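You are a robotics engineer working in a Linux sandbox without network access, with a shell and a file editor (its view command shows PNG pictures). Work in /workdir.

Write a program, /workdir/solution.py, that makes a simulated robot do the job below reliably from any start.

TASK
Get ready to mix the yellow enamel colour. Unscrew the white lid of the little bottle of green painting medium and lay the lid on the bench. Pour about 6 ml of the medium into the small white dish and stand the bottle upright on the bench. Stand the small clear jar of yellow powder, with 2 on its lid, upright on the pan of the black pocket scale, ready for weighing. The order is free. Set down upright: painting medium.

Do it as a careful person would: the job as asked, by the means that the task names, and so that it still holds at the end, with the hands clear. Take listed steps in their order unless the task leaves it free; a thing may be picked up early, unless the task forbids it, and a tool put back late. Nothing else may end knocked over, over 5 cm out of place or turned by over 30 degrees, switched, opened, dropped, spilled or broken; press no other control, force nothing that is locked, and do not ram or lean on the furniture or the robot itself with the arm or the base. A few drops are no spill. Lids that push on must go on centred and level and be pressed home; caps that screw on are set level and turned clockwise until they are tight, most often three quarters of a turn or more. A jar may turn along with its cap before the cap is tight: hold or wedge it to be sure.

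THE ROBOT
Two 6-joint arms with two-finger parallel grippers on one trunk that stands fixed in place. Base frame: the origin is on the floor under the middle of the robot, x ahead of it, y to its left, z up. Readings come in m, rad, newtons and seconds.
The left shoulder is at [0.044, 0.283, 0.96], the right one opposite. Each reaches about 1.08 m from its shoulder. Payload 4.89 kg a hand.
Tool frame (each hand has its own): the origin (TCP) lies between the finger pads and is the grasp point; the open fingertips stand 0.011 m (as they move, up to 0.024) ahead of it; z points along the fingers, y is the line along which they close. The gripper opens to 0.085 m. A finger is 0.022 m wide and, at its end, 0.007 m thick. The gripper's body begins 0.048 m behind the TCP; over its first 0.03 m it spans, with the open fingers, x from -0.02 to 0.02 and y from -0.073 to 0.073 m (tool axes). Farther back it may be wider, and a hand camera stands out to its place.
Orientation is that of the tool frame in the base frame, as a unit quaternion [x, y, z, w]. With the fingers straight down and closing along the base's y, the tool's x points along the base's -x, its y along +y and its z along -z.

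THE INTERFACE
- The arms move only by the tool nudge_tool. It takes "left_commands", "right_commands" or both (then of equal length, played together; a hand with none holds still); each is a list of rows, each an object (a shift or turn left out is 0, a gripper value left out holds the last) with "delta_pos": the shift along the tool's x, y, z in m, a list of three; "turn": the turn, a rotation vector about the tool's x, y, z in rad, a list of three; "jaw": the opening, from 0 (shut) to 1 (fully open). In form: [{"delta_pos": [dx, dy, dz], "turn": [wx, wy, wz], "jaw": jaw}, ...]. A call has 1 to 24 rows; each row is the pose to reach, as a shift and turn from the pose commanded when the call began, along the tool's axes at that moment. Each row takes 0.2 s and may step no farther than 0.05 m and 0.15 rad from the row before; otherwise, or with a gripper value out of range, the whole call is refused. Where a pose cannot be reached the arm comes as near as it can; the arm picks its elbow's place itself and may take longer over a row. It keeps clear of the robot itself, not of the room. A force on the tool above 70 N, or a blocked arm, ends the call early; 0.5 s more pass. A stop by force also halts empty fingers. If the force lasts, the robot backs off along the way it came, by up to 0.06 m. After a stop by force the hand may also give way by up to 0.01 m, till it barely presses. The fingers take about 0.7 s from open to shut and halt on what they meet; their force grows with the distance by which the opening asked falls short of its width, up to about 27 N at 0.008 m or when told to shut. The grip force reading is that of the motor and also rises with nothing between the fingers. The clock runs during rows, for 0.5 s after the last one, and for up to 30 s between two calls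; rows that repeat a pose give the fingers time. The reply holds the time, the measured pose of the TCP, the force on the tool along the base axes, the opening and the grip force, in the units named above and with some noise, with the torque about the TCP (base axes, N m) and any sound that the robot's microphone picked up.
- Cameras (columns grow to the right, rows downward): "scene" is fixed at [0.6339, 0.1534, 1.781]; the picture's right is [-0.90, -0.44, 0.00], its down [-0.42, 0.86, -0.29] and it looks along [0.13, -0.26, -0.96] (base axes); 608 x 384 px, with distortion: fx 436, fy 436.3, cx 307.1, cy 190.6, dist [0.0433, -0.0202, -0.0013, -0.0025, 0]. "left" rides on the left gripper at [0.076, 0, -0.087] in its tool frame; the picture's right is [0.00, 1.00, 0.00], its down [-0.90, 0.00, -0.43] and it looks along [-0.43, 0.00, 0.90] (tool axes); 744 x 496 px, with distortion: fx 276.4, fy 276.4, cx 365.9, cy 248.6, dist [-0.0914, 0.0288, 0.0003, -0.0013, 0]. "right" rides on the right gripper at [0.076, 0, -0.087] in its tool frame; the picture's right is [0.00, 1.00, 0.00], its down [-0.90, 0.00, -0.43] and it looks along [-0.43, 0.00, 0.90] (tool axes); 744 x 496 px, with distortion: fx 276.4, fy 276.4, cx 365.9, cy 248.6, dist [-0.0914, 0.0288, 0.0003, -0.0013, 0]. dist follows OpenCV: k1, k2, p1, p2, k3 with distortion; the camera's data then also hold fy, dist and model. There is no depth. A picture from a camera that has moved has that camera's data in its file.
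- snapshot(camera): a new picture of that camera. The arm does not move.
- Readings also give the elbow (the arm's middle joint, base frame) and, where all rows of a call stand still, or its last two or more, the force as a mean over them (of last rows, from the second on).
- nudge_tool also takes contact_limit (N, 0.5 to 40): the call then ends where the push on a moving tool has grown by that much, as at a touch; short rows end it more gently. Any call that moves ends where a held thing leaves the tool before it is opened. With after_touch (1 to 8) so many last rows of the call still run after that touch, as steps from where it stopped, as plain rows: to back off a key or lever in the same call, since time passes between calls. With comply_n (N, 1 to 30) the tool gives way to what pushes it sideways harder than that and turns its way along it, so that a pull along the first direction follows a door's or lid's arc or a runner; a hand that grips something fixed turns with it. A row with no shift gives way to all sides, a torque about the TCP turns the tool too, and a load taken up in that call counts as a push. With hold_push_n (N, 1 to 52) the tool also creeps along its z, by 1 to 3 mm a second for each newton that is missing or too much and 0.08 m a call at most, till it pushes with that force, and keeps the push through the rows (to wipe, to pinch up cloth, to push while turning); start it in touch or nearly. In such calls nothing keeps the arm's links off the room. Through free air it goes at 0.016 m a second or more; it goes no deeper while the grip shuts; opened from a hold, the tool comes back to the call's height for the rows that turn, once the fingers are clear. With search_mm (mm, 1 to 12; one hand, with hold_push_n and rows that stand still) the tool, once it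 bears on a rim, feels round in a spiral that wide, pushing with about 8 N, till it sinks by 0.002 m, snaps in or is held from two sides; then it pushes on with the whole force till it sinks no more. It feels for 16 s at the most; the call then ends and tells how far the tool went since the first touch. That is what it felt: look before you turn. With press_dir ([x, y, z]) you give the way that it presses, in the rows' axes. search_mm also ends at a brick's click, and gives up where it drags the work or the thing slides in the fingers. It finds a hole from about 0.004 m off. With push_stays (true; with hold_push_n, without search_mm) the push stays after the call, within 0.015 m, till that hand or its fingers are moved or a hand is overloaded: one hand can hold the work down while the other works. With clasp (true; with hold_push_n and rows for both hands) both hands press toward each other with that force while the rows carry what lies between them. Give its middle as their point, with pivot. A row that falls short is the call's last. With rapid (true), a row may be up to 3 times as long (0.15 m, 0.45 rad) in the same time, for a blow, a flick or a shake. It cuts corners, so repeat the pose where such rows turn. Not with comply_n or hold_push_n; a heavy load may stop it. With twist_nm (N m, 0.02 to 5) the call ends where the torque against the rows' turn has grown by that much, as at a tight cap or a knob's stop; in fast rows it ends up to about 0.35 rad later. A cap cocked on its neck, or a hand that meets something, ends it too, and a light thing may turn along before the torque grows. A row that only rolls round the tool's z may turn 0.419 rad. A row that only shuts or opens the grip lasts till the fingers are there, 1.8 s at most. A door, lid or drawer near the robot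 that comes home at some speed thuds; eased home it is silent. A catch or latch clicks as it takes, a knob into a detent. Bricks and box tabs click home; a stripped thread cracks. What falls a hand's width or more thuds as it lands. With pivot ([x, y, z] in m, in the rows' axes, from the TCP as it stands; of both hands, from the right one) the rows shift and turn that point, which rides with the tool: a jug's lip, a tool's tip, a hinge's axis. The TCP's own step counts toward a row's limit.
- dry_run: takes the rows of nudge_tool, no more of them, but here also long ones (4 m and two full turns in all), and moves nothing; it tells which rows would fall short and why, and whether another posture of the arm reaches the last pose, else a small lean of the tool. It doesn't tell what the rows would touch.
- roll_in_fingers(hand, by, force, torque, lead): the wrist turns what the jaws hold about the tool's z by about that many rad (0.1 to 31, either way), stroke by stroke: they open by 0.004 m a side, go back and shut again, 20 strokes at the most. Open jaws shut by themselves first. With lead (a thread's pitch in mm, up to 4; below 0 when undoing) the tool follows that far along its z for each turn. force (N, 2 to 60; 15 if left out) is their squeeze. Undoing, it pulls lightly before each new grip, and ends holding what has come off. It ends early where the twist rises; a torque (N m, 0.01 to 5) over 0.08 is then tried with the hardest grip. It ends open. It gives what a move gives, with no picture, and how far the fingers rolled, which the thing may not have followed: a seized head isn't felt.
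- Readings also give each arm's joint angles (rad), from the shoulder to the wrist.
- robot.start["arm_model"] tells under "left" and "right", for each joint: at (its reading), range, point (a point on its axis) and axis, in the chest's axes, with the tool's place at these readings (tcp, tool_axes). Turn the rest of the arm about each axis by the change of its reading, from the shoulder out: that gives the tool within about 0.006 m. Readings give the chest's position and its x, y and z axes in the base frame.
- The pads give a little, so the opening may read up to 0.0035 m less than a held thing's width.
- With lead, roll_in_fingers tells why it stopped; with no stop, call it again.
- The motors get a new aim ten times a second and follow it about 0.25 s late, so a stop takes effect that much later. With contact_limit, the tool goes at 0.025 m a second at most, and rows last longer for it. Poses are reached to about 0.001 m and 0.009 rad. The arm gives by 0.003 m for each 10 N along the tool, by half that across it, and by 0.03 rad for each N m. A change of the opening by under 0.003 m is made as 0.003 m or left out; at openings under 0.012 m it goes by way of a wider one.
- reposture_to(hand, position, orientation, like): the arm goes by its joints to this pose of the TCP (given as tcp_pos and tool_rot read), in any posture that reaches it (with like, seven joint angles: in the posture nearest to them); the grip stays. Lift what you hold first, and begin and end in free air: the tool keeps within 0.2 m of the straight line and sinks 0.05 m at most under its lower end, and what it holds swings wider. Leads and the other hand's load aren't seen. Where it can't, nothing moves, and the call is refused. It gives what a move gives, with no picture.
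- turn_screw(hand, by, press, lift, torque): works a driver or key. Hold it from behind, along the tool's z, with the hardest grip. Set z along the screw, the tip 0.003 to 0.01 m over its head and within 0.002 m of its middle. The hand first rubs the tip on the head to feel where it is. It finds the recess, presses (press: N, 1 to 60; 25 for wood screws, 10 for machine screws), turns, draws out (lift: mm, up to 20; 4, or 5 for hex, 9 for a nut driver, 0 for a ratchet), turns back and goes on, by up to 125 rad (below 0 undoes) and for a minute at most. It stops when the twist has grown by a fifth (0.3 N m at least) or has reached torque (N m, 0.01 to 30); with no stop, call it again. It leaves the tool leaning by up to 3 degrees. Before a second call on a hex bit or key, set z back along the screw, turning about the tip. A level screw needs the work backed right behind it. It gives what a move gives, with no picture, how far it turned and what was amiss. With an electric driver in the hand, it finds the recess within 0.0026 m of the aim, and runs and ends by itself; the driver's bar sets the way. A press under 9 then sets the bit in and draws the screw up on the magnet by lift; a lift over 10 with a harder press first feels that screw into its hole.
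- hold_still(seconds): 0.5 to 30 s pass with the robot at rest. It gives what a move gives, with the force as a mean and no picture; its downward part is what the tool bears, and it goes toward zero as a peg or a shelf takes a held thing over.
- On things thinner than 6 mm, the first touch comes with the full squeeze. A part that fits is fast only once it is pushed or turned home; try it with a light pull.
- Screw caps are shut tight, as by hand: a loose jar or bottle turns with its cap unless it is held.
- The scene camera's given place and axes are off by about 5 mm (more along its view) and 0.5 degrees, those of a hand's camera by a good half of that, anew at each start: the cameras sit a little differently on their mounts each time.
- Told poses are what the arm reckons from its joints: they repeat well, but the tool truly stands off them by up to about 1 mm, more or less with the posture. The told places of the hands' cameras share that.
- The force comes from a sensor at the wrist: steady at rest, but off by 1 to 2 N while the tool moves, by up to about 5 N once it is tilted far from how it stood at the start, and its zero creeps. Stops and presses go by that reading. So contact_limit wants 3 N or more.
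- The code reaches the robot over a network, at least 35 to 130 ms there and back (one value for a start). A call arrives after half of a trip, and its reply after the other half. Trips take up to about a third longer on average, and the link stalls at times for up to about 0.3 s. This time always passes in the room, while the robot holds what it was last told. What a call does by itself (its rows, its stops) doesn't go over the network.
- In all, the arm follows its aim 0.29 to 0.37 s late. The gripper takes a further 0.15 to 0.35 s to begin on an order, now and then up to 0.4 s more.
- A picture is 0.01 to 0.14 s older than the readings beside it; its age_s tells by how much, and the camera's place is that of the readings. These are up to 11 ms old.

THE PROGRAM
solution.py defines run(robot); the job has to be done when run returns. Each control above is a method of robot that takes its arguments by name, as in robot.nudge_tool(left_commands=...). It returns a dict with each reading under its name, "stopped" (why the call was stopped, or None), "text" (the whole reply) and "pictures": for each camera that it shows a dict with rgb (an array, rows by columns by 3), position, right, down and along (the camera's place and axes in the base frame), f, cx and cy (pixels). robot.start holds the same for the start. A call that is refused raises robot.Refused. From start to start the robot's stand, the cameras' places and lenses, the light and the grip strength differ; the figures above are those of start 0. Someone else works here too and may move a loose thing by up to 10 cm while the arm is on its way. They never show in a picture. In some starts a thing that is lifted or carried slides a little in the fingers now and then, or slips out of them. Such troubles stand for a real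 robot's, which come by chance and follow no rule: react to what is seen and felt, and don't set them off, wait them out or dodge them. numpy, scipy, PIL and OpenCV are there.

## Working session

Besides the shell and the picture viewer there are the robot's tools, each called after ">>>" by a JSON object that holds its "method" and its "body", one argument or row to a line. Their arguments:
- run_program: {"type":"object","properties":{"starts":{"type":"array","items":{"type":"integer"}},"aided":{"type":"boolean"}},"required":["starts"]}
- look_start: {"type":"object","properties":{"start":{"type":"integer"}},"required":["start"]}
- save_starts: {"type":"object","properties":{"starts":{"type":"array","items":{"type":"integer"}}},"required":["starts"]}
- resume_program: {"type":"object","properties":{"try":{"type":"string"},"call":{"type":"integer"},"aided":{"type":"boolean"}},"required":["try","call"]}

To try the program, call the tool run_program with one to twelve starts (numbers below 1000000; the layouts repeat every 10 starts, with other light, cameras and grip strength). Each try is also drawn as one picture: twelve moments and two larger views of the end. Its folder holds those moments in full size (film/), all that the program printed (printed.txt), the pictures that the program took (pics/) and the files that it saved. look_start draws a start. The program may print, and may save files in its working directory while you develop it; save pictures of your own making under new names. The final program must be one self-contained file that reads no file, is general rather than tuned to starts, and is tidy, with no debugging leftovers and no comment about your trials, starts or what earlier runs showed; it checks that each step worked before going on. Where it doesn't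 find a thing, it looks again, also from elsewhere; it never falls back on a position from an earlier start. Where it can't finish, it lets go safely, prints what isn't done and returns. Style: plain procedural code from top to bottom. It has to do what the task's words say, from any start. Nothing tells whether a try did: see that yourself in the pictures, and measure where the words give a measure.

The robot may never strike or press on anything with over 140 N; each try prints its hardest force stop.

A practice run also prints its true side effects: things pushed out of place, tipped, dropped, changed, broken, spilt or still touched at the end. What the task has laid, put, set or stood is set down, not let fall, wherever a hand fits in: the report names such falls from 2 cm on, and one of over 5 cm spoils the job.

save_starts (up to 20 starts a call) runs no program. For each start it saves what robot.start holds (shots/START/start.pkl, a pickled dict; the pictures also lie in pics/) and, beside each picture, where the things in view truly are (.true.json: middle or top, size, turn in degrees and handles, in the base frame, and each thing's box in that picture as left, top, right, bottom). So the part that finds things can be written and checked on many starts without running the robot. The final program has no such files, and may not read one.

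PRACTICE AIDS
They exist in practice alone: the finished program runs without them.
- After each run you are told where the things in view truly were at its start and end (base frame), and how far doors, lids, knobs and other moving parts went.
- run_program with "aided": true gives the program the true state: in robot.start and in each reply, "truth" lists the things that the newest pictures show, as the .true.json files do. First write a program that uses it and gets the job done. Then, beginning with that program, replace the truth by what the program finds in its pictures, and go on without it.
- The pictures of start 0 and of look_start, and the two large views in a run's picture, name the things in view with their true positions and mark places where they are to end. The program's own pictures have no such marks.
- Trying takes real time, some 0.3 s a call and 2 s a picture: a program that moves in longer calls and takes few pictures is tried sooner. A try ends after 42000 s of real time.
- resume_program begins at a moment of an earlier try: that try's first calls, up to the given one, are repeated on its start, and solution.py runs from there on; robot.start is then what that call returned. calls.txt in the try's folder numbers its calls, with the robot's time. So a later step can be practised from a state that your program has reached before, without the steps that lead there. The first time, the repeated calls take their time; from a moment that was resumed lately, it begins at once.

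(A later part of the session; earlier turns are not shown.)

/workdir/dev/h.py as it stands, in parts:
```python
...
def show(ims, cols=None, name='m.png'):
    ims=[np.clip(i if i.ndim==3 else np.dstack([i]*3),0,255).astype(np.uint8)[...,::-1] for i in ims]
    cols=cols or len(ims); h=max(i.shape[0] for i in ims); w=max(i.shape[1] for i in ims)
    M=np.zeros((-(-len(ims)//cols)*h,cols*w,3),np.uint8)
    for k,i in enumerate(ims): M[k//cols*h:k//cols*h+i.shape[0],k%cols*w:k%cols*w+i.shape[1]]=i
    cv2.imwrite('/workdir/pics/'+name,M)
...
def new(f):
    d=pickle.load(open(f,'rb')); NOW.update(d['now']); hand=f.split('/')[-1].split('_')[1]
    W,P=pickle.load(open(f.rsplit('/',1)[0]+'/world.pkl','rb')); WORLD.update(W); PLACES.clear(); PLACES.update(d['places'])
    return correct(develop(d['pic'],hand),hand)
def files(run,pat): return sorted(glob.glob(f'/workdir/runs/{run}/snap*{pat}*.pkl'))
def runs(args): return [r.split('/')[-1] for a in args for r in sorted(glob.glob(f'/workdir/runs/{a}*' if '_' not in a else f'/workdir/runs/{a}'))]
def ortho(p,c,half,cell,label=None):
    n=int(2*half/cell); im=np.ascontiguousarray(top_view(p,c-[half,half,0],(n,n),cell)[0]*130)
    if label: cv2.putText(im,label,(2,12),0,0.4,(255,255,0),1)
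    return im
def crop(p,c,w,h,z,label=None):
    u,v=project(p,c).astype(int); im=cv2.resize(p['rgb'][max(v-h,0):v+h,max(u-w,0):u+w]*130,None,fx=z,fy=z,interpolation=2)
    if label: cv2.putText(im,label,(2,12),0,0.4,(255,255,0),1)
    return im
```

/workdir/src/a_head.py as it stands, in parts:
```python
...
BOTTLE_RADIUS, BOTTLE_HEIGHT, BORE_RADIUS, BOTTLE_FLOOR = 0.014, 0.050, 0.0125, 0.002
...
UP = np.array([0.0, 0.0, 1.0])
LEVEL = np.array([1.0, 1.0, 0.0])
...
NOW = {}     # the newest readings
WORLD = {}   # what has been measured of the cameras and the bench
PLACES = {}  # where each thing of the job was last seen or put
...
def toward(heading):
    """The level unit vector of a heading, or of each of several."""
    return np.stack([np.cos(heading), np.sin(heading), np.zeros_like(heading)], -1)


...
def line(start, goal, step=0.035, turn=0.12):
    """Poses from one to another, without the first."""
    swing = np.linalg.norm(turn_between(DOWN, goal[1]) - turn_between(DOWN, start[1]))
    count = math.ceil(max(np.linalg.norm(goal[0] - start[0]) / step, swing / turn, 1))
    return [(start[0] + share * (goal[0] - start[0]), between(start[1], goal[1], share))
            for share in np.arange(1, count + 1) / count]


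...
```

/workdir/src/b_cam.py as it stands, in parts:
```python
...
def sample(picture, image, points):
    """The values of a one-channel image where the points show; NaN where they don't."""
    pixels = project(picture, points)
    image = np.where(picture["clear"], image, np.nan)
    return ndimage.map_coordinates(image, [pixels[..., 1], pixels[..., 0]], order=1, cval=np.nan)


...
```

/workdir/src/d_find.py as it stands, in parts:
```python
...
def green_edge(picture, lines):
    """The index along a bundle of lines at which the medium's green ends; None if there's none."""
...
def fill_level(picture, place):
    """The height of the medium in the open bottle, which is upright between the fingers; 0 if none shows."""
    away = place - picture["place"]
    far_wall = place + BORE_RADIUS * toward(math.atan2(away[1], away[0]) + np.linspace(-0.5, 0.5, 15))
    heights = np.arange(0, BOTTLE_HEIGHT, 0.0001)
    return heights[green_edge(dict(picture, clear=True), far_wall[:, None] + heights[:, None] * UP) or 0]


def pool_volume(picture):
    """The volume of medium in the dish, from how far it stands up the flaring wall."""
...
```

```bash
cd /workdir; cat src/g_task.py
```

```text
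# ---------------------------------------------------------------- looking round

def look_round(robot, hand, shift):
    """Uncorrected pictures of the bench from several sides, after which the hand rests."""
    pictures = []
    for x, y, height, heading, lean in LOOKOUTS:
        position = np.array([x, y * SIDE[hand], WORLD["bench"] + height]) + shift
        axes = tool_axes(SIDE[hand] * math.radians(heading), math.radians(lean))
        if reachable(hand, position, axes):
            travel(robot, hand, position, axes)
            pictures.append(snapshot(robot, hand))
    park(robot, hand)
    return pictures


def calibrate_hands(robot):
    """Finds the errors of the hands' cameras and, roughly, the bench. Gives the pictures taken."""
    first = [develop(shot, camera) for camera, shot in robot.start["pictures"].items()]
    shared = [crossing(first[i], here, first[j], there)[0] for i, here, j, there in match_views(first, 1.3)]
    rough = np.vstack(shared)[:, 2]
    WORLD["bench"] = max(rough, key=lambda height: np.exp(-((rough - height) / 0.03) ** 2).sum())
    pictures, heights = [], []
    park(robot, "left")
    for hand in ("right", "left"):
        views = look_round(robot, hand, np.zeros(3))
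        WORLD[hand + " mount"], points = calibrate(views)
        colours = np.vstack([view["rgb"][view["clear"]][::20] for view in views])
        colours = colours[colours.mean(1) > np.percentile(colours.mean(1), 40)]
        WORLD[hand + " cast"] = np.median(colours / colours[:, 1:2], 0)
        pictures += [correct(view, hand) for view in views]
        heights.extend(points[:, 2])
    WORLD["bench"] = np.percentile(heights, 15)
    return pictures


def survey(robot):
    """Finds the bench and the things of the job, and maps the rest."""
    pictures = calibrate_hands(robot)
    middle = np.array([0.75, 0.0, WORLD["bench"]])
    # The views agree best on the round rims when the bench is taken at its true height.
    rims = {name: best_match(name, pictures, middle, 0.5, 0.002)[1] for name in ("bottle", "dish")}
    middle[2] += max(np.arange(-0.006, 0.0061, 0.0005), key=lambda rise: sum(
        best_match(name, pictures, place + rise * UP, 0.004, 0.0005)[0] for name, place in rims.items()))
    WORLD["bench"] = middle[2]
    WORLD["grid"] = np.dstack(np.meshgrid(np.arange(0.42, 1.08, MAP_CELL), np.arange(-0.54, 0.54, MAP_CELL),
                                          [WORLD["bench"]], indexing="ij"))
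    missing = [name for name in ("pan", "jar", "bottle", "dish") if not spot(name, pictures, middle, 0.5)]
    for shift in ([0.03, 0.04, 0], [-0.04, -0.04, 0]):
        if missing:
            rounds = [[correct(view, hand) for view in look_round(robot, hand, shift)] for hand in SIDE]
            missing = [name for name in missing if not any(spot(name, views, middle, 0.5) for views in rounds)]
            pictures = rounds[0] + rounds[1]
    if missing:
        raise RuntimeError("nowhere to be seen: " + ", ".join(missing))
    map_bench(pictures)


def viewpoints(hand, place):
    """Poses from which a hand's camera sees a place from different sides."""
    home = rest_position(hand) * [0, 1, 0] - place
    for swing, lean in ((0, -0.15), (1.1, 0), (-1.1, 0), (0, 0.3), (0.5, -0.6), (-0.5, -0.6), (0, -0.8)):
        axes = tool_axes(math.atan2(home[1], home[0]) + swing, lean)
        position = place - 0.125 / math.cos(lean) * axes[:, 2] - 0.02 * axes[:, 0] * LEVEL
        if reachable(hand, position, axes):
            yield position, axes


def find(robot, hand, name):
    """Looks for a thing where it was, then all round that place from one side after another."""
    pictures = []
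    for position, axes in viewpoints(hand, PLACES[name]):
        travel(robot, hand, position, axes)
        pictures.append(look(robot, hand))
        if still_there(name, pictures[-1]):
            return
        if len(pictures) > 1 and spot(name, pictures[-3:], at_height(PLACES[name], WORLD["bench"]), 0.18):
            return
    raise RuntimeError(f"the {name} is nowhere to be seen")


# ---------------------------------------------------------------- carrying from above

def take_from_above(robot, hand, name):
    """One try at closing a hand round a thing from above. True if it then holds it."""
    radius = SIZES[name][0]
    find(robot, hand, name)
    axes = top_grip(hand, name, PLACES[name])
    if axes is None:
        return False
    set_opening(robot, hand, 2 * radius + TOP_PLAY)
    travel(robot, hand, PLACES[name] + (top_grip_height(name) + 0.04) * UP, axes)
    if not still_there(name, look(robot, hand)):
        return False
    position = PLACES[name] + top_grip_height(name) * UP
    if follow(robot, hand, path([pose(hand), (position + 0.025 * UP, axes), (position, axes)]), contact_limit=6):
        set_opening(robot, hand, 0)
    if holds(hand, radius):
        return True
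    withdraw(robot, hand, 2 * radius + TOP_PLAY)
    return False


def carry_over(robot, hand, name, goal):
    """Carries a thing held from above to just over a place. True if it gets there."""
    foot, axes = top_grip_height(name) * UP, top_grip(hand, name, goal)
    if axes is None:
        raise RuntimeError(f"the place for the {name} is out of reach")
    return holds(hand, SIZES[name][0]) and follow(robot, hand, route(name, foot, pose(hand), (goal + foot, axes),
                                                                     0.015, 0.1))


def set_down(robot, hand, name, goal):
    """Lowers a thing held from above and lets go. True if it was still held when it came to bear at the goal."""
    radius = SIZES[name][0]
    arrived = apart(pose(hand)[0], goal) < 0.02
    PLACES[name] = at_height(pose(hand)[0], goal[2] if arrived else WORLD["bench"])
    borne = holds(hand, radius) and lower(robot, hand, PLACES[name][2] + top_grip_height(name), radius)
    if not holds(hand, radius):
        move(robot, hand, pose(hand)[0] + 0.03 * UP)
    withdraw(robot, hand, 2 * radius + TOP_PLAY)
    return arrived and borne


def shift_thing(robot, hand, name, places):
    """One try at moving a thing to the first of some places."""
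    goal = next(places, None)
    if goal is None:
        raise RuntimeError(f"there is no room for the {name}")
    if take_from_above(robot, hand, name):
        carry_over(robot, hand, name, goal)
        set_down(robot, hand, name, goal)


# ---------------------------------------------------------------- the jar

def jar_onto_pan(robot):
    """Stands the jar on the pan, handing it over by way of the bench where one arm can't do both."""
    near, far = ("left", "right") if PLACES["pan"][1] > 0 else ("right", "left")
    for _ in range(10):
        if top_grip(near, "jar", PLACES["jar"]) is None:
            park(robot, near)
            shift_thing(robot, far, "jar", (place for place in free_spots(0.03, PLACES["jar"] * [1, 0, 1], "jar")
                                            if all(top_grip(hand, "jar", place) is not None for hand in SIDE)))
            continue
        park(robot, far)
        find(robot, near, "pan")
        if not take_from_above(robot, near, "jar"):
            continue
        if carry_over(robot, near, "jar", PLACES["pan"] + PAN_HEIGHT * UP):
            if not still_there("pan", look(robot, near)):
                find(robot, near, "pan")
            if np.linalg.norm(pose(near)[0] - PLACES["pan"]) > 0.1 or apart(pose(near)[0], PLACES["pan"]) > 0.01:
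                carry_over(robot, near, "jar", PLACES["pan"] + PAN_HEIGHT * UP)
        if set_down(robot, near, "jar", PLACES["pan"] + PAN_HEIGHT * UP):
            find(robot, near, "pan")
            find(robot, near, "jar")
            if apart(PLACES["jar"], PLACES["pan"]) < 0.018:
                park(robot, near)
                return
    raise RuntimeError("the jar could not be brought there")


# ---------------------------------------------------------------- the bottle and its lid

def take_bottle(robot, name):
    """Closes the left hand round the bottle from the side, first moving it where it stands hemmed in."""
    park(robot, "right")
    for _ in range(8):
        find(robot, "left", name)
        crowded, heading = side_grip(PLACES[name])
        if crowded > 0.1:
            shift_thing(robot, "left", name, (place for place in free_spots(0.025, PLACES[name], name)[:600:3]
                                              if side_grip(place)[0] < 0.02
                                              and top_grip("left", name, place) is not None))
            continue
        position, axes = side_pose(PLACES[name], heading)
        set_opening(robot, "left", SIDE_OPENING)
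        travel(robot, "left", position - STAND_OFF * axes[:, 2], axes)
        if not still_there(name, look(robot, "left")):
            continue
        position, axes = side_pose(PLACES[name], heading)
        move(robot, "left", position - 0.045 * axes[:, 2], axes)
        if move(robot, "left", position, axes, contact_limit=6):
            set_opening(robot, "left", 0)
            if holds("left", BOTTLE_RADIUS):
                return heading
        withdraw(robot, "left", SIDE_OPENING)
    raise RuntimeError("the bottle could not be gripped")


def hover_over_bottle(robot, heading):
    """Brings the open right hand over the bottle from the side that the left hand leaves free."""
    set_opening(robot, "right", 2 * LID_RADIUS + TOP_PLAY)
    travel(robot, "right", PLACES["bottle"] + 0.11 * UP + 0.08 * toward(heading), tool_axes(heading))
    move(robot, "right", PLACES["bottle"] + 0.105 * UP)


def unscrew(robot, heading):
    """Turns the lid off stroke by stroke with the right hand, till a light pull lifts it, and takes it aside."""
    steady = pose("left")
    over = PLACES["bottle"] + (LID_TOP + 0.013) * UP
    for stroke in range(30):
        move(robot, "right", over, tool_axes(heading - 0.5), step=0.01)
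        set_opening(robot, "right", 0)
        if not (holds("right", LID_RADIUS) and holds("left", BOTTLE_RADIUS)):
            raise RuntimeError("the lid could not be gripped")
        over = over + LID_PITCH / (2 * math.pi) * (stroke < 10) * UP
        move(robot, "right", over, tool_axes(heading + 0.5))
        if stroke >= 4:
            free = move(robot, "right", over + 0.01 * UP, step=0.0007, contact_limit=5)
            if free or not holds("right", LID_RADIUS):
                move(robot, "right", over + 0.018 * UP)
                move(robot, "right", over + 0.018 * UP + 0.03 * toward(heading), step=0.015)
                return
        set_opening(robot, "right", 2 * LID_RADIUS + 0.008)
        if np.linalg.norm(pose("left")[0] - steady[0]) > 0.001:
            move(robot, "left", *steady)
    raise RuntimeError("the lid does not come off")


def open_bottle(robot):
    """Unscrews the lid and lays it on the bench. The left hand keeps hold of the bottle."""
    heading = take_bottle(robot, "bottle")
    lane = PLACES["bottle"] + np.linspace(0, 1, 10)[:, None] * (PLACES["dish"] - PLACES["bottle"])
    aside = next((place for place in free_spots(0.026, PLACES["bottle"])
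                  if (place - PLACES["bottle"]) @ toward(heading) > 0.08 and apart(lane, place).min() > 0.085
                  and top_grip("right", "lid", place) is not None), None)
    if aside is None:
        raise RuntimeError("there is no room for the lid")
    for _ in range(6):
        if "lid" not in PLACES:
            hover_over_bottle(robot, heading)
            unscrew(robot, heading)
        elif not take_from_above(robot, "right", "lid"):
            continue
        carry_over(robot, "right", "lid", aside)
        laid = set_down(robot, "right", "lid", aside)
        if not laid:
            hover_over_bottle(robot, heading)
            if still_there("bottle", look(robot, "right")):
                del PLACES["lid"]
                continue
        find(robot, "right", "lid")
        if laid or (PLACES["lid"] - PLACES["bottle"]) @ toward(heading) < 0.05:
            return
    raise RuntimeError("the lid could not be laid down")


# ---------------------------------------------------------------- pouring

def carry_bottle(robot, foot, goal):
    """Carries the upright bottle to above a pose of the left hand. True if it gets there."""
    return holds("left", BOTTLE_RADIUS) and follow(robot, "left", route("open bottle", foot, pose("left"), goal,
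                                                                        0.01, 0.06))


def tip_bottle(robot, tall, grip, plan, ready, steepest):
    """Leans the bottle till the medium is at its lip, then tips it briskly, so that the stream doesn't dribble."""
    tilts = np.concatenate([np.linspace(0, ready, 11)[1:-1], np.arange(ready, steepest, 0.43), [steepest]])
    poses = [pose("left")] + pour_poses(tall, grip, plan, ready, tilts)[0]
    leaning, tipping = poses[:11], poses[11:]
    righting = pour_poses(tall, grip, plan, ready, np.linspace(ready, steepest, 4))[0][-2::-1]
    leant = follow(robot, "left", path(leaning, 0.015, 0.14))
    if leant:
        follow(robot, "left", tipping + tipping[-1:] * POUR_ROWS + righting, rapid=True)
    follow(robot, "left", path([pose("left")] + (leaning[::-1] if leant else leaning[:1]), 0.015, 0.14))
    return leant


def stand_bottle(robot, foot, upright):
    """Stands the bottle back where it stood, lets go and sees that it stands."""
    standing = PLACES["open bottle"] - upright @ foot
    carry_bottle(robot, foot, (standing, upright))
    if holds("left", BOTTLE_RADIUS):
        lower(robot, "left", standing[2], BOTTLE_RADIUS)
    PLACES["open bottle"] = at_height(pose("left")[0] + pose("left")[1] @ foot, WORLD["bench"])
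    withdraw(robot, "left", SIDE_OPENING)
    if not still_there("open bottle", look(robot, "left")):
        find(robot, "left", "open bottle")
    park(robot, "left")


def fetch_dish(robot):
    """Brings the dish within the left arm's reach with the right hand."""
    shift_thing(robot, "right", "dish", (place for place in free_spots(0.036, PLACES["dish"], "dish")
                                         if reachable("left", place + 0.04 * UP, tool_axes(SIDE_HEADING))))


def pour_once(robot, wanted):
    """Pours down to a level and stands the bottle back. False if it came to no pouring."""
    position, upright = pose("left")
    foot = (PLACES["open bottle"] - position) @ upright
    shown = fill_level(look(robot, "left"), PLACES["open bottle"])
    tall = relief("open bottle", "dish")
    ready, steepest = tilt_for(WORLD["level"] + 0.0005, 0), tilt_for(wanted, POUR_HEAD)
    plan = plan_pour(tall, (foot, upright), ready, steepest)
    poured = False
    if plan and carry_bottle(robot, foot, pour_poses(tall, (foot, upright), plan, ready, [0, ready])[0][0]):
        # Where the bottle has slid down in the fingers, the medium seems to stand that much lower.
        picture = look(robot, "left")
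        slid = np.clip(shown - fill_level(picture, pose("left")[0] + pose("left")[1] @ foot), 0, 0.025)
        foot = foot - slid * UP @ upright
        if slid < 0.01 and holds("left", BOTTLE_RADIUS) and still_there("dish", picture):
            poured = tip_bottle(robot, tall, (foot, upright), plan, ready, steepest)
    if poured:
        WORLD["level"] = wanted
    stand_bottle(robot, foot, upright)
    if plan is None:
        fetch_dish(robot)
    return poured


def measure_pool(robot):
    """The volume in the dish, as the median of what the right hand's camera shows from three sides."""
    find(robot, "right", "dish")
    volumes = []
    for position, axes in itertools.islice(viewpoints("right", PLACES["dish"]), 3):
        travel(robot, "right", position, axes)
        picture = look(robot, "right")
        still_there("dish", picture)
        volumes.append(pool_volume(picture))
    park(robot, "right")
    return float(np.median(volumes))


def pour_dose(robot):
    """Pours the dose by the level in the bottle, measures it in the dish and tops it up if it is short."""
    if "lid" not in PLACES:
        raise RuntimeError("the bottle is still shut")
    PLACES["open bottle"] = PLACES.pop("bottle")
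    WORLD["level"] = 0.7 * BOTTLE_HEIGHT
    find(robot, "right", "dish")
    park(robot, "right")
    if not holds("left", BOTTLE_RADIUS):
        take_bottle(robot, "open bottle")
    full = WORLD["level"] = fill_level(look(robot, "left"), PLACES["open bottle"])
    wanted = full - DOSE / ML_PER_METRE
    if wanted < 0:
        raise RuntimeError("too little medium shows in the bottle")
    for _ in range(6):
        poured = pour_once(robot, wanted)
        pool = measure_pool(robot)
        if pool > DOSE + 2 * DOSE_SLACK:
            break
        if pool > DOSE - DOSE_SLACK:
            return
        if poured:
            WORLD["level"] = full - pool / ML_PER_METRE
            wanted -= (DOSE - DOSE_SLACK - pool) / ML_PER_METRE
            if pool < DOSE / 3:
                break
        take_bottle(robot, "open bottle")
    raise RuntimeError(f"the dish holds about {pool:.1f} ml")


# ---------------------------------------------------------------- the job

def let_go(robot, hand):
    """Sets down whatever a hand holds and takes the hand clear."""
    position, axes = pose(hand)
    if NOW[hand + "_finger_force"] > 5 and opening(hand) > 0.005:
        if position[2] > WORLD["bench"] + 0.1:
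            for place in free_spots(0.03, position)[:1]:
                travel(robot, hand, place + 0.1 * UP, axes)
        move(robot, hand, at_height(pose(hand)[0], WORLD["bench"] + 0.02), step=0.002, contact_limit=3)
    if pose(hand)[0][2] < WORLD["bench"] + 0.1:
        withdraw(robot, hand, min(opening(hand) + TOP_PLAY, FULL_OPENING))
    park(robot, hand)


def attempt(robot, what, step, *details):
    """Runs a step, and says what is left undone if it fails."""
    try:
        step(robot, *details)
    except (RuntimeError, robot.Refused) as trouble:
        print(f"Not done: {what} ({trouble}).")
        return False
    return True


def run(robot):
    for store in (NOW, WORLD, PLACES):
        store.clear()
    note(robot.start)
    if not attempt(robot, "the whole job", survey):
        return
    for what, step in (("standing the jar of yellow powder on the scale", jar_onto_pan),
                       ("unscrewing the lid and laying it on the bench", open_bottle),
                       ("pouring the medium and standing the bottle on the bench", pour_dose)):
        if not attempt(robot, what, step):
            for hand in ("right", "left"):
                attempt(robot, f"taking the {hand} hand clear", let_go, hand)
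```

```bash
cd /workdir; cat dev/h.py; echo ------; cat dev/v13.py; echo ------; cat dev/mkexp.py; echo -----; cat dev/ed.py; echo ----; cat dev/x2.py; ls runs/024_start16 | head -80
```

```text
# harness: loads src/*.py into this namespace
import glob, pickle, sys, time
for _f in sorted(glob.glob('/workdir/src/[a-y]_*.py')): exec(compile(open(_f).read(), _f, 'exec'))
np.set_printoptions(precision=4, suppress=True, linewidth=170)
OFF={0:[0.1,0,0],1:[0,0,0],2:[0.05,0.05,0]}
def off(s): return np.array(OFF[s%10%3])
def raw(f):
    d=pickle.load(open(f,'rb')); NOW.update(d['now']); hand=f.split('/')[-1].split('_')[1]
    return develop(d['pic'],hand)
def show(ims, cols=None, name='m.png'):
    ims=[np.clip(i if i.ndim==3 else np.dstack([i]*3),0,255).astype(np.uint8)[...,::-1] for i in ims]
    cols=cols or len(ims); h=max(i.shape[0] for i in ims); w=max(i.shape[1] for i in ims)
    M=np.zeros((-(-len(ims)//cols)*h,cols*w,3),np.uint8)
    for k,i in enumerate(ims): M[k//cols*h:k//cols*h+i.shape[0],k%cols*w:k%cols*w+i.shape[1]]=i
    cv2.imwrite('/workdir/pics/'+name,M)
def mkgrid():
    X,Y=np.meshgrid(np.arange(0.42,1.08,MAP_CELL),np.arange(-0.54,0.54,MAP_CELL),indexing='ij'); WORLD['grid']=np.dstack([X,Y,0*X+0.8]); WORLD['bench']=0.8
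FIX=pickle.load(open('/workdir/dev/fix2.pkl','rb'))
def old(s,hand,tag):
    out=[]
    for f in sorted(glob.glob(f'/workdir/runs/008_start{s}/*{hand}_{tag}.pkl')):
        p=remount(raw(f),FIX[s,hand])
        v,ok=top_view(p,np.array([0.6,-0.4,0.8])+off(s),(100,400),0.002)
        p['rgb']=p['rgb']/np.median(v[ok],0); out.append(p)
    return out
cm=lambda a,top=0.1: cv2.applyColorMap(np.clip(a/top*255,0,255).astype(np.uint8),cv2.COLORMAP_TURBO)[...,::-1]
def new(f):
    d=pickle.load(open(f,'rb')); NOW.update(d['now']); hand=f.split('/')[-1].split('_')[1]
    W,P=pickle.load(open(f.rsplit('/',1)[0]+'/world.pkl','rb')); WORLD.update(W); PLACES.clear(); PLACES.update(d['places'])
    return correct(develop(d['pic'],hand),hand)
def files(run,pat): return sorted(glob.glob(f'/workdir/runs/{run}/snap*{pat}*.pkl'))
def runs(args): return [r.split('/')[-1] for a in args for r in sorted(glob.glob(f'/workdir/runs/{a}*' if '_' not in a else f'/workdir/runs/{a}'))]
def ortho(p,c,half,cell,label=None):
    n=int(2*half/cell); im=np.ascontiguousarray(top_view(p,c-[half,half,0],(n,n),cell)[0]*130)
    if label: cv2.putText(im,label,(2,12),0,0.4,(255,255,0),1)
    return im
def crop(p,c,w,h,z,label=None):
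    u,v=project(p,c).astype(int); im=cv2.resize(p['rgb'][max(v-h,0):v+h,max(u-w,0):u+w]*130,None,fx=z,fy=z,interpolation=2)
    if label: cv2.putText(im,label,(2,12),0,0.4,(255,255,0),1)
    return im
------
exec(open('/workdir/dev/h.py').read())
def column(p,B):
    u=(B-p['place'])*LEVEL; u/=np.linalg.norm(u); side=np.cross(UP,u)
    hs=np.arange(-0.006,0.05,0.00005); ex=p['rgb'][...,1]-p['rgb'][...,::2].max(2); p=dict(p,clear=True)
    prof=sample(p,ex,(B-BORE_RADIUS*u)+np.linspace(-0.003,0.003,7)[:,None,None]*side+hs[:,None]*UP).mean(0)
    d=ndimage.gaussian_filter1d(prof,10,order=1)
    ws=np.arange(-0.02,0.02,0.00005); prof=sample(p,ex,B+np.linspace(0.008,0.018,9)[:,None,None]*UP+ws[:,None]*side).mean(0); e=ndimage.gaussian_filter1d(prof,10,order=1)
    return hs[d.argmax()]*1000,hs[d.argmin()]*1000,(ws[e.argmin()]-ws[e.argmax()])*1000
if __name__=='__main__':
  ims=[]
  for r in runs(sys.argv[1:]):
    L=[]
    for f in files(r,'sideview'):
        p=new(f); B=np.array([t['centre'] for t in NOW['truth'] if t['name']=='painting medium bottle'][0])*LEVEL+WORLD['bench']*UP
        L.append(column(p,B)); ims.append(crop(p,B+0.025*UP,28,42,3,r)[::-1])
    for f in files(r,'right_*measurepool')[-3:]:
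        p=new(f); ims.append(ortho(p,PLACES['dish']+0.01*UP,0.06,0.00048,r))
    pools=[l.split()[-1] for l in open(f'/workdir/runs/{r}/printed.txt') if 'pool_volume' in l]
    print(r,np.round(L,1).tolist(),'poured',round(((L[0][1]-L[0][0])-(L[-1][1]-L[-1][0]))*0.4909,2),pools)
  show(ims,5)
------
#!/usr/bin/env python3
# mkexp.py run expfile "assignments"
import sys, glob, base64, zlib, pickle
W,P=pickle.load(open(f'/workdir/runs/{sys.argv[1]}/world.pkl','rb'))
s=''.join(open(f).read() for f in sorted(glob.glob('/workdir/src/[a-z]_*.py')))
s+=f"\nimport base64, zlib\n_W,_P=pickle.loads(zlib.decompress(base64.b64decode({base64.b64encode(zlib.compress(pickle.dumps((W,P))))!r})))\nWORLD.update(_W); PLACES.update(_P)\n"
m=pickle.load(open(sorted(glob.glob(f'/workdir/runs/{sys.argv[1]}/snap*'))[0],'rb'))['now']['arm_model']
s+=f"NOW['arm_model']={m!r}\n"+open(sys.argv[2]).read()+'\n'+(sys.argv[3] if len(sys.argv)>3 else '')+'\n'
open('/workdir/solution.py','w').write(s.replace("' ' * 2000","''"))
-----
def sub(f, old, new):
    s=open('/workdir/src/'+f).read(); assert s.count(old)==1,(f,old,s.count(old)); open('/workdir/src/'+f,'w').write(s.replace(old,new))
def cut(f, start, end, new):
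    s=open('/workdir/src/'+f).read(); i=s.index(start); j=s.index(end,i) if end else len(s); open('/workdir/src/'+f,'w').write(s[:i]+new+s[j:])
----
def _run(robot):
    note(robot.start)
    B = PLACES['open bottle'] = np.array([0.75, 0.0295, 0.7997])
    position, upright = pose("left"); foot = (B - position) @ upright
    travel(robot, 'right', np.array([0.645, 0.05, 0.825]), tool_axes(math.radians(185), math.radians(-45)))
    snapshot(robot, 'right')
    tall = relief("open bottle", "dish"); ready = math.radians(43.8); plan = np.radians([-104.9, -96.9, -92.9])
    way = route('open bottle', foot, pose('left'), pour_poses(tall, (foot, upright), plan, ready, [0, ready])[0][0], 0.01, 0.06)
    for i in range(0, len(way), 4):
        follow(robot, 'left', way[i:i + 4]); snapshot(robot, 'right'); print(pose('left')[0], way[i:i + 4][-1][0], NOW['left_wrist_force'])
calls.txt
film
film.png
pics
printed.txt
snap000_right_survey-calibratehands-lookround.pkl
snap001_right_survey-calibratehands-lookround.pkl
snap002_right_survey-calibratehands-lookround.pkl
snap003_right_survey-calibratehands-lookround.pkl
snap004_right_survey-calibratehands-lookround.pkl
snap005_right_survey-calibratehands-lookround.pkl
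snap006_left_survey-calibratehands-lookround.pkl
snap007_left_survey-calibratehands-lookround.pkl
snap008_left_survey-calibratehands-lookround.pkl
snap009_left_survey-calibratehands-lookround.pkl
snap010_left_survey-calibratehands-lookround.pkl
snap011_left_survey-calibratehands-lookround.pkl
snap012_right_survey-sideview.pkl
snap013_left_shiftthing-takefromabove-find.pkl
snap014_left_jarontopan-shiftthing-takefromabove.pkl
snap015_right_jarontopan-find.pkl
snap016_right_jarontopan-takefromabove-find.pkl
snap017_right_jarontopan-takefromabove.pkl
snap018_right_jarontopan.pkl
snap019_right_jarontopan-find.pkl
snap020_right_jarontopan-find.pkl
snap021_left_openbottle-takebottle-find.pkl
snap022_left_openbottle-takebottle.pkl
snap023_right_openbottle-find.pkl
snap024_right_pourdose-find.pkl
snap025_left_pourdose.pkl
snap026_left_pourdose-pouronce.pkl
snap027_left_pourdose-pouronce.pkl
snap028_left_pourdose-pouronce-standbottle.pkl
snap029_right_pourdose-measurepool-find.pkl
snap030_right_pourdose-measurepool.pkl
snap031_right_pourdose-measurepool.pkl
snap032_right_pourdose-measurepool.pkl
snap033_right_sideview.pkl
solution.py
world.pkl
```

```bash
cd /workdir; grep -v '^$' runs/024_start16/printed.txt | cut -c1-200 | head -90; tail -3 runs/024_start16/calls.txt
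```

```text
62.6 #11 pan OK 0.60 [ 0.734  -0.33    0.8002] 12 0.5
62.6 #11 jar OK 0.74 [0.8315 0.1665 0.8002] 12 0.5
62.6 #11 bottle OK 0.84 [0.7505 0.03   0.8002] 12 0.5
62.6 #11 dish OK 0.87 [ 0.851  -0.11    0.8002] 12 0.5
99.5 attempt True
104.6 #13 jar OK 0.85 [0.8325 0.1665 0.8002] 1 0.011
109.3 #14 jar OK 0.75 [0.831  0.167  0.8002] 1 0.011
  TRUTH 114.0 jar_onto_pan>shift_thing>take_from_above>set_opening | yellow powder jar [0.831 0.168 0.809] tilt 0 yaw -90.0 ['left'] [-0.7  0.3 18.5]
  TRUTH 127.2 jar_onto_pan>shift_thing>set_down>withdraw>set_opening | yellow powder jar [ 0.835 -0.045  0.809] tilt 0 yaw -120.0 [] 
138.2 #15 pan OK 0.65 [ 0.73   -0.33    0.8002] 1 0.028
142.9 #16 jar OK 0.80 [ 0.8358 -0.0458  0.8002] 1 0.011
148.4 #17 jar OK 0.82 [ 0.8358 -0.0453  0.8002] 1 0.011
  TRUTH 152.4 jar_onto_pan>take_from_above>set_opening | yellow powder jar [ 0.835 -0.045  0.809] tilt 0 yaw -120.0 ['right'] [ 1.   0.1 17.7]
160.3 #18 pan OK 0.24 [ 0.728  -0.328   0.8002] 1 0.028
  TRUTH 165.9 jar_onto_pan>set_down>withdraw>set_opening | yellow powder jar [ 0.73  -0.33   0.828] tilt 0 yaw -90.0 [] 
170.2 #19 pan OK 0.58 [ 0.73   -0.33    0.8002] 1 0.028
173.4 #20 jar OK 0.76 [ 0.7317 -0.3296  0.8192] 1 0.011
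176.8 attempt True
181.9 #21 bottle OK 0.86 [0.75   0.03   0.8002] 1 0.01
181.9 side_grip (np.float64(0.02390314796922155), np.float64(-1.6580627893946132))
189.9 #22 bottle OK 0.86 [0.75   0.0305 0.8002] 1 0.01
  TRUTH 195.5 open_bottle>take_bottle>set_opening | painting medium bottle [0.75  0.03  0.825] tilt 0 yaw -90.0 ['left'] [ 4.3 -0.4 12.6]
  TRUTH 266.3 open_bottle>unscrew>move | painting medium bottle lid [0.748 0.001 0.866] tilt 0 yaw -51.0 ['right'] [-0.3  0.  19.5]
  TRUTH 271.9 open_bottle>carry_over | painting medium bottle lid [ 0.771 -0.132  0.829] tilt 0 yaw -129.0 ['right'] [ 0.   0.8 16.4]
  TRUTH 280.3 open_bottle>set_down>withdraw>set_opening | painting medium bottle lid [ 0.762 -0.207  0.805] tilt 0 yaw -169.0 [] 
284.8 #23 lid OK 0.90 [ 0.7619 -0.2064  0.8002] 1 0.01
284.8 attempt True
288.0 #24 dish OK 0.91 [ 0.8505 -0.11    0.8002] 1 0.015
293.4 fill_level 36.3
294.6 fill_level 36.3
294.6 plan_pour (array([-104.9,  -94.9,  -92.9]), array([46.6, 69.9]))
301.9 fill_level 36.4
301.9 #27 dish OK 0.55 [ 0.85   -0.11    0.8002] 1 0.015
  TRUTH 304.8 pour_dose>pour_once>tip_bottle | painting medium bottle [ 0.861 -0.072  0.835] tilt 48 yaw -75.0 ['left'] [ 0.8 -0.5 12.9]
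  TRUTH 320.8 pour_dose>pour_once>stand_bottle>withdraw>set_opening | painting medium bottle [0.749 0.032 0.825] tilt 0 yaw -86.0 [] 
323.6 #28 open bottle OK 0.94 [0.7495 0.0321 0.8002] 1 0.008
333.7 #29 dish OK 0.76 [ 0.8505 -0.1095  0.8002] 1 0.015
336.2 #30 dish OK 0.76 [ 0.8505 -0.1095  0.8002] 1 0.015
336.2 pool_volume 8.18
340.9 #31 dish OK 0.80 [ 0.8505 -0.11    0.8002] 1 0.015
340.9 pool_volume 8.18
347.1 #32 dish OK 0.84 [ 0.8505 -0.1095  0.8002] 1 0.015
347.1 pool_volume 8.38
Not done: pouring the medium and standing the bottle on the bench (the dish holds about 8.2 ml).
351.4 attempt False
351.4 attempt True
351.4 attempt True
 END 363.2 [True, True, True, 8.18, 8.18, 8.38, False, True, True]
178 358.5 s hold_still
179 358.6 s snapshot
180 363.2 s nudge_tool
```

```bash
cd /workdir; cat > dev/v14.py <<'EOF'
exec(open('/workdir/dev/h.py').read())
ims=[]
for r in runs(sys.argv[1:]):
    for f in files(r,'sideview'):
        p=new(f); B=np.array([t['centre'] for t in NOW['truth'] if t['name']=='painting medium bottle'][0])*LEVEL+0.8*UP
        u=(B-p['place'])*LEVEL; u/=np.linalg.norm(u); side=np.cross(UP,u)
        print(r, 'cam', p['place']-B)
        hs=np.arange(0.058,-0.008,-0.00015); ws=np.arange(-0.022,0.022,0.00015)
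        P=B+hs[:,None,None]*UP+ws[:,None]*side
        p=dict(p,clear=True)
        im=np.dstack([sample(p,p['rgb'][...,k],P) for k in range(3)])*130
        im=np.ascontiguousarray(np.nan_to_num(im))
        for mm in range(0,55,5):
            y=int((0.058-mm/1000)/0.00015); cv2.line(im,(0,y),(12,y),(255,255,0),1); cv2.putText(im,str(mm),(13,y+4),0,0.35,(255,255,0),1)
        ims.append(im)
show(ims,4)
EOF
python3 dev/v14.py 024
```

```text
024_start16 cam [-0.2178  0.0063  0.0348]
024_start16 cam [-0.2179  0.0065  0.0373]
024_start17 cam [-0.2218 -0.002   0.039 ]
024_start17 cam [-0.2207 -0.0004  0.0405]
024_start18 cam [-0.2196  0.0007  0.035 ]
024_start18 cam [-0.22   -0.0006  0.0352]
024_start19 cam [-0.2183  0.0033  0.0416]
024_start19 cam [-0.2184  0.004   0.0423]
```

View /workdir/pics/m.png

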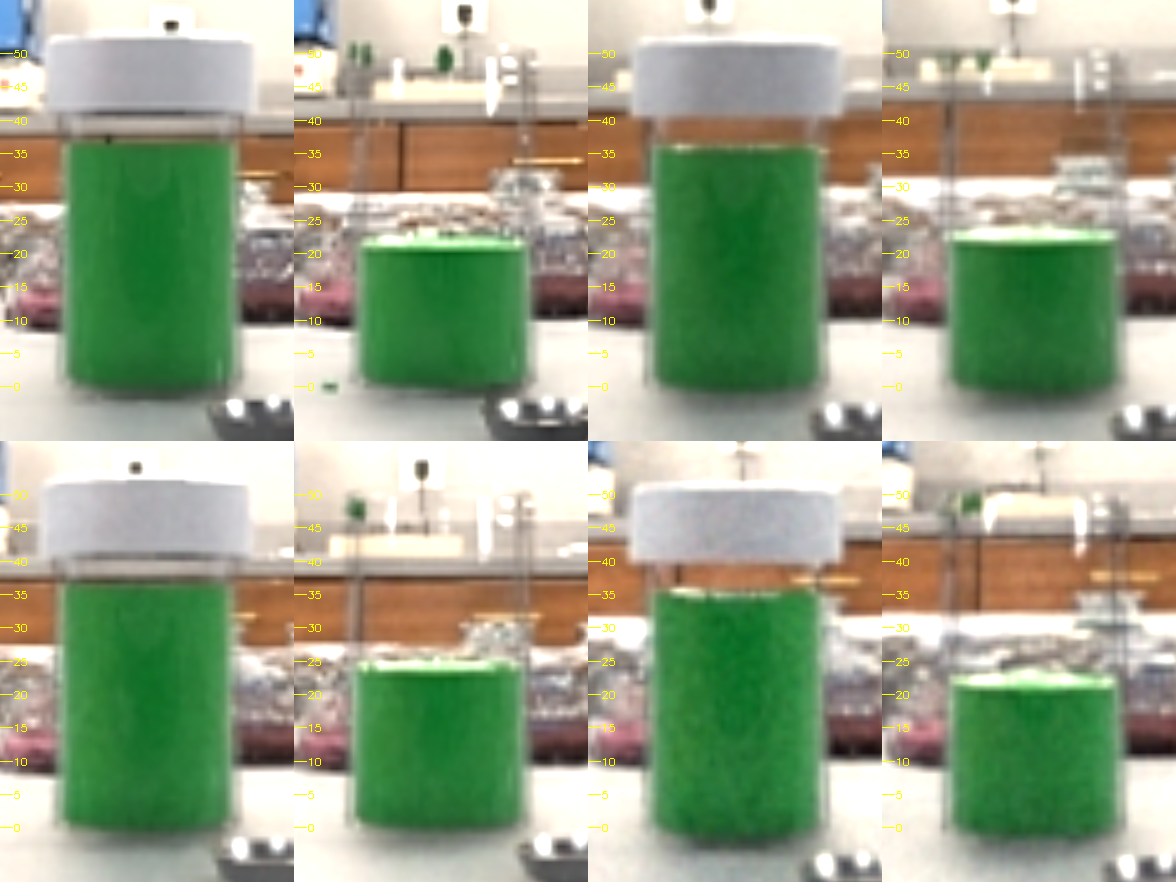

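```bash
cd /workdir; cat > dev/v13.py <<'EOF'
exec(open('/workdir/dev/h.py').read())
R=0.0128
def first_edge(rgb,start,way):
    d=np.linalg.norm(ndimage.gaussian_filter1d(rgb,5,axis=0,order=1),axis=1)/0.00005/1000
    i=start
    while 0<i<len(d)-1 and d[i]<0.13: i+=way
    while 0<i<len(d)-1 and d[i+way]>d[i]: i+=way
    return i
def column(p,B):
    u=(B-p['place'])*LEVEL; u/=np.linalg.norm(u); side=np.cross(UP,u); p=dict(p,clear=True)
    col=lambda P: np.stack([sample(p,p['rgb'][...,k],P).mean(0) for k in range(3)],-1)
    hs=np.arange(-0.006,0.05,0.00005)
    rgb=col((B-R*u)+np.linspace(-0.003,0.003,7)[:,None,None]*side+hs[:,None]*UP)
    top=hs[first_edge(rgb,360,1)]
    ex=rgb[:,1]-rgb[:,::2].max(1); bot=hs[:300][ndimage.gaussian_filter1d(ex,10,order=1)[:300].argmax()]
    ws=np.arange(-0.02,0.02,0.00005); rgb=col(B+np.linspace(0.004,0.008,9)[:,None,None]*UP+ws[:,None]*side)
    e=ndimage.gaussian_filter1d(rgb[:,1]-rgb[:,::2].mean(1),10,order=1)
    return bot*1000,top*1000,(ws[e.argmin()]-ws[e.argmax()])*1000
def levels(r):
    L=[];ims=[]
    for f in files(r,'sideview'):
        p=new(f); B=PLACES.get('bottle',PLACES.get('open bottle'))
        L.append(column(p,B)); ims.append(crop(p,B+0.025*UP,28,42,3,r)[::-1])
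    return L,ims
if __name__=='__main__':
  ims=[]
  for r in runs(sys.argv[1:]):
    L,i=levels(r); ims+=i
    for f in files(r,'right_*measurepool')[-3:]:
        p=new(f); ims.append(ortho(p,PLACES['dish']+0.01*UP,0.06,0.00048,r))
    pools=[round(pool_volume(new(f)),2) for f in files(r,'right_*measurepool')[-3:]]
    txt=open(f'/workdir/runs/{r}/printed.txt').read().splitlines()
    print(r,np.round(L,1).tolist(),'poured',round((L[0][1]-L[-1][1])*math.pi*R*R*1000,2),np.array(pools),[l.split()[-1] for l in txt if 'fill_level' in l],[l.split('array')[-1] for l in txt if 'plan_pour' in l])
  show(ims,5)
EOF
python3 dev/v13.py 024; ls runs/022*/ | grep -c sideview
```

```text
024_start16 [[1.8, 36.2, 25.0], [2.0, 20.3, 24.9]] poured 8.18 [8.18 7.98 8.38] ['36.3', '36.3', '36.4'] ['([46.6, 69.9]))']
024_start17 [[1.7, 35.9, 24.5], [1.5, 23.0, 24.8]] poured 6.64 [7.4  6.85 6.66] ['37.6', '37.7', '38.5'] ['([43.6, 68.8]))']
024_start18 [[2.7, 36.7, 25.1], [3.0, 25.2, 24.8]] poured 5.94 [7.4  7.03 7.4 ] ['37.5', '37.5', '37.7'] ['([43.8, 68.9]))']
024_start19 [[1.6, 35.2, 24.4], [1.5, 22.4, 24.6]] poured 6.56 [7.22 7.03 7.22] ['36.4', '36.4', '37.0'] ['([46.3, 69.9]))']
0
```

```bash
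cd /workdir; cat > dev/v15.py <<'EOF'
exec(open('/workdir/dev/h.py').read())
def foot_seen(p,place):
    away=place-p['place']; a=math.atan2(away[1],away[0]); radii=np.arange(0.004,0.02,0.0001)
    e=green_edge(dict(p,clear=True),place+BOTTLE_FLOOR*UP-radii[:,None]*toward(a+np.linspace(-0.4,0.4,15))[:,None])
    return place+(BORE_RADIUS-radii[e])*toward(a)
ims=[]
for r in runs(sys.argv[1:]):
    out=[]
    for f in files(r,'left_pourdose.')+files(r,'left_pourdose')[:1]+files(r,'standbottle')[:1]:
        try: p=new(f)
        except Exception as e: continue
        B=PLACES.get('open bottle',PLACES.get('bottle')); F=foot_seen(p,B)
        out.append((round(fill_level(p,B)*1000,1),round(fill_level(p,F)*1000,1)))
        ims.append(crop(p,B+0.02*UP,60,75,2,r))
    print(r,np.array(out).tolist(),WORLD.get('bench'))
show(ims[-16:],6)
EOF
python3 dev/v15.py 013 014 022 024
```

```text
Traceback (most recent call last):
  File "/workdir/dev/v15.py", line 12, in <module>
    B=PLACES.get('open bottle',PLACES.get('bottle')); F=foot_seen(p,B)
                                                        ~~~~~~~~~^^^^^
  File "/workdir/dev/v15.py", line 5, in foot_seen
    return place+(BORE_RADIUS-radii[e])*toward(a)
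                 ~~~~~~~~~~~~~~~~~~~~~~^~~~~~~~~~
ValueError: operands could not be broadcast together with shapes (1,160) (3,) 
```

View /workdir/pics/m.png

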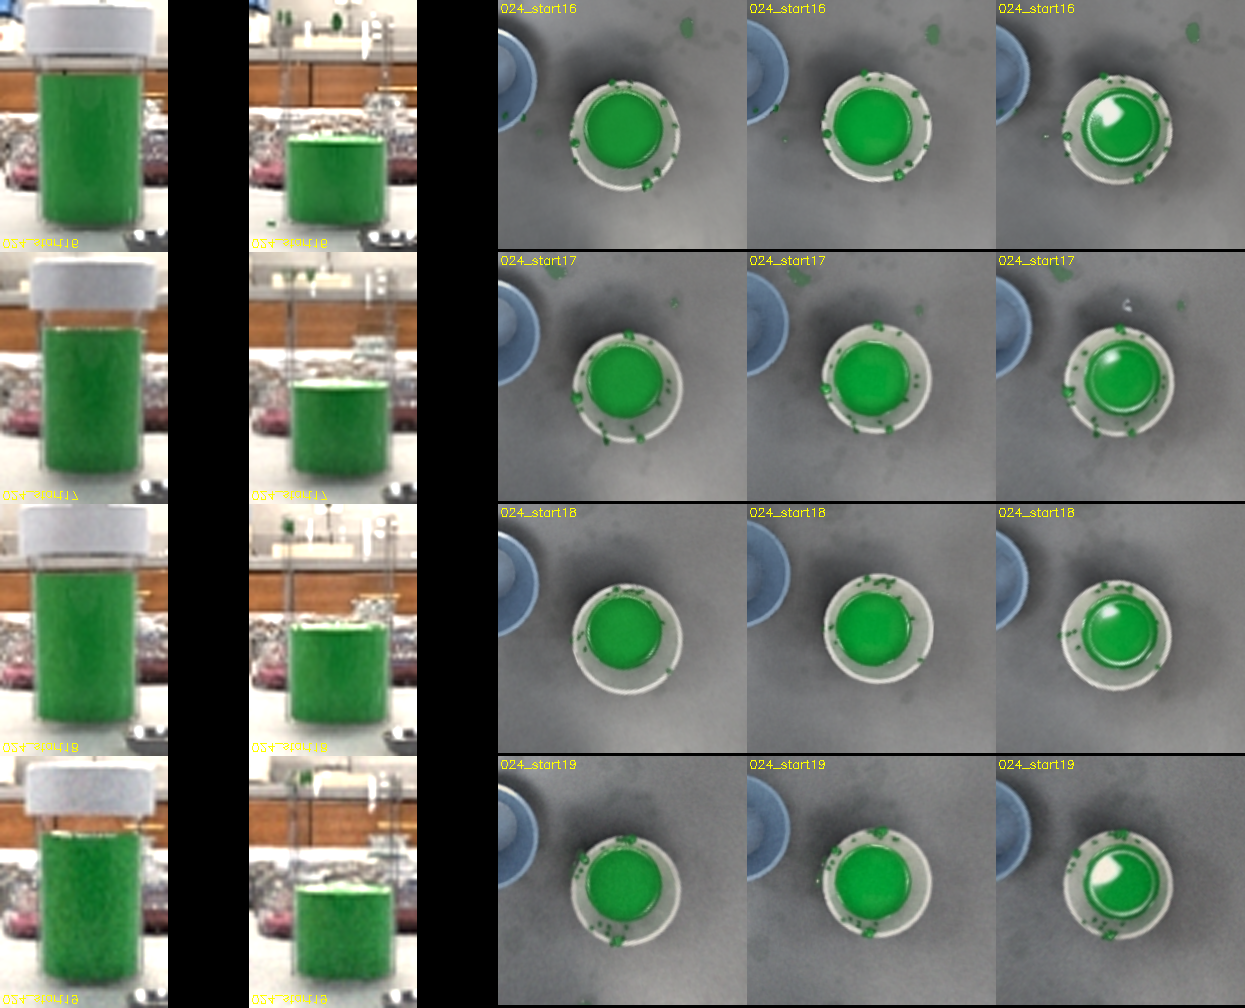

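```bash
cd /workdir; sed -i 's/    return place+(BORE_RADIUS-radii\[e\])\*toward(a)/    return place if e is None else place+(BORE_RADIUS-radii[e])*toward(a)/; s/files(r,.left_pourdose\..)+//' dev/v15.py; python3 dev/v15.py 013 014 022 024
```

```text
013_start5 [[40.3, 40.3], [28.3, 28.2]] 0.8007334972989262
013_start6 [[39.4, 39.4], [27.9, 27.9]] 0.7992614765377056
013_start7 [[40.8, 40.8], [26.9, 26.8]] 0.8002976513005791
014_start10 [[40.6, 40.6], [29.5, 28.9]] 0.7992691168224058
014_start11 [[39.9, 39.9], [28.4, 28.0]] 0.8001051750218094
014_start12 [[38.7, 38.7], [25.4, 25.7]] 0.7998482007883471
014_start13 [[40.7, 40.7], [20.3, 25.3]] 0.8005873117148188
014_start14 [[40.8, 40.8], [29.6, 28.8]] 0.8002146498656905
014_start15 [[39.6, 39.6], [28.1, 27.7]] 0.7993093653387705
014_start8 [[39.7, 39.7], [25.4, 27.3]] 0.7990446922410711
014_start9 [] 0.7990446922410711
022_start14 [[23.3, 23.6], [23.3, 23.6]] 0.7997491448731532
022_start8 [[25.3, 24.3], [25.3, 24.3]] 0.799224855383384
022_start9 [[26.4, 24.1], [26.4, 24.1]] 0.7997374797060878
024_start16 [[36.3, 36.3], [19.8, 22.0]] 0.8001646286194931
024_start17 [[37.6, 37.6], [24.3, 23.6]] 0.7998716329194165
024_start18 [[37.5, 37.5], [25.5, 24.9]] 0.7990333374142518
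024_start19 [[36.4, 36.4], [22.1, 22.9]] 0.799739043261267
```

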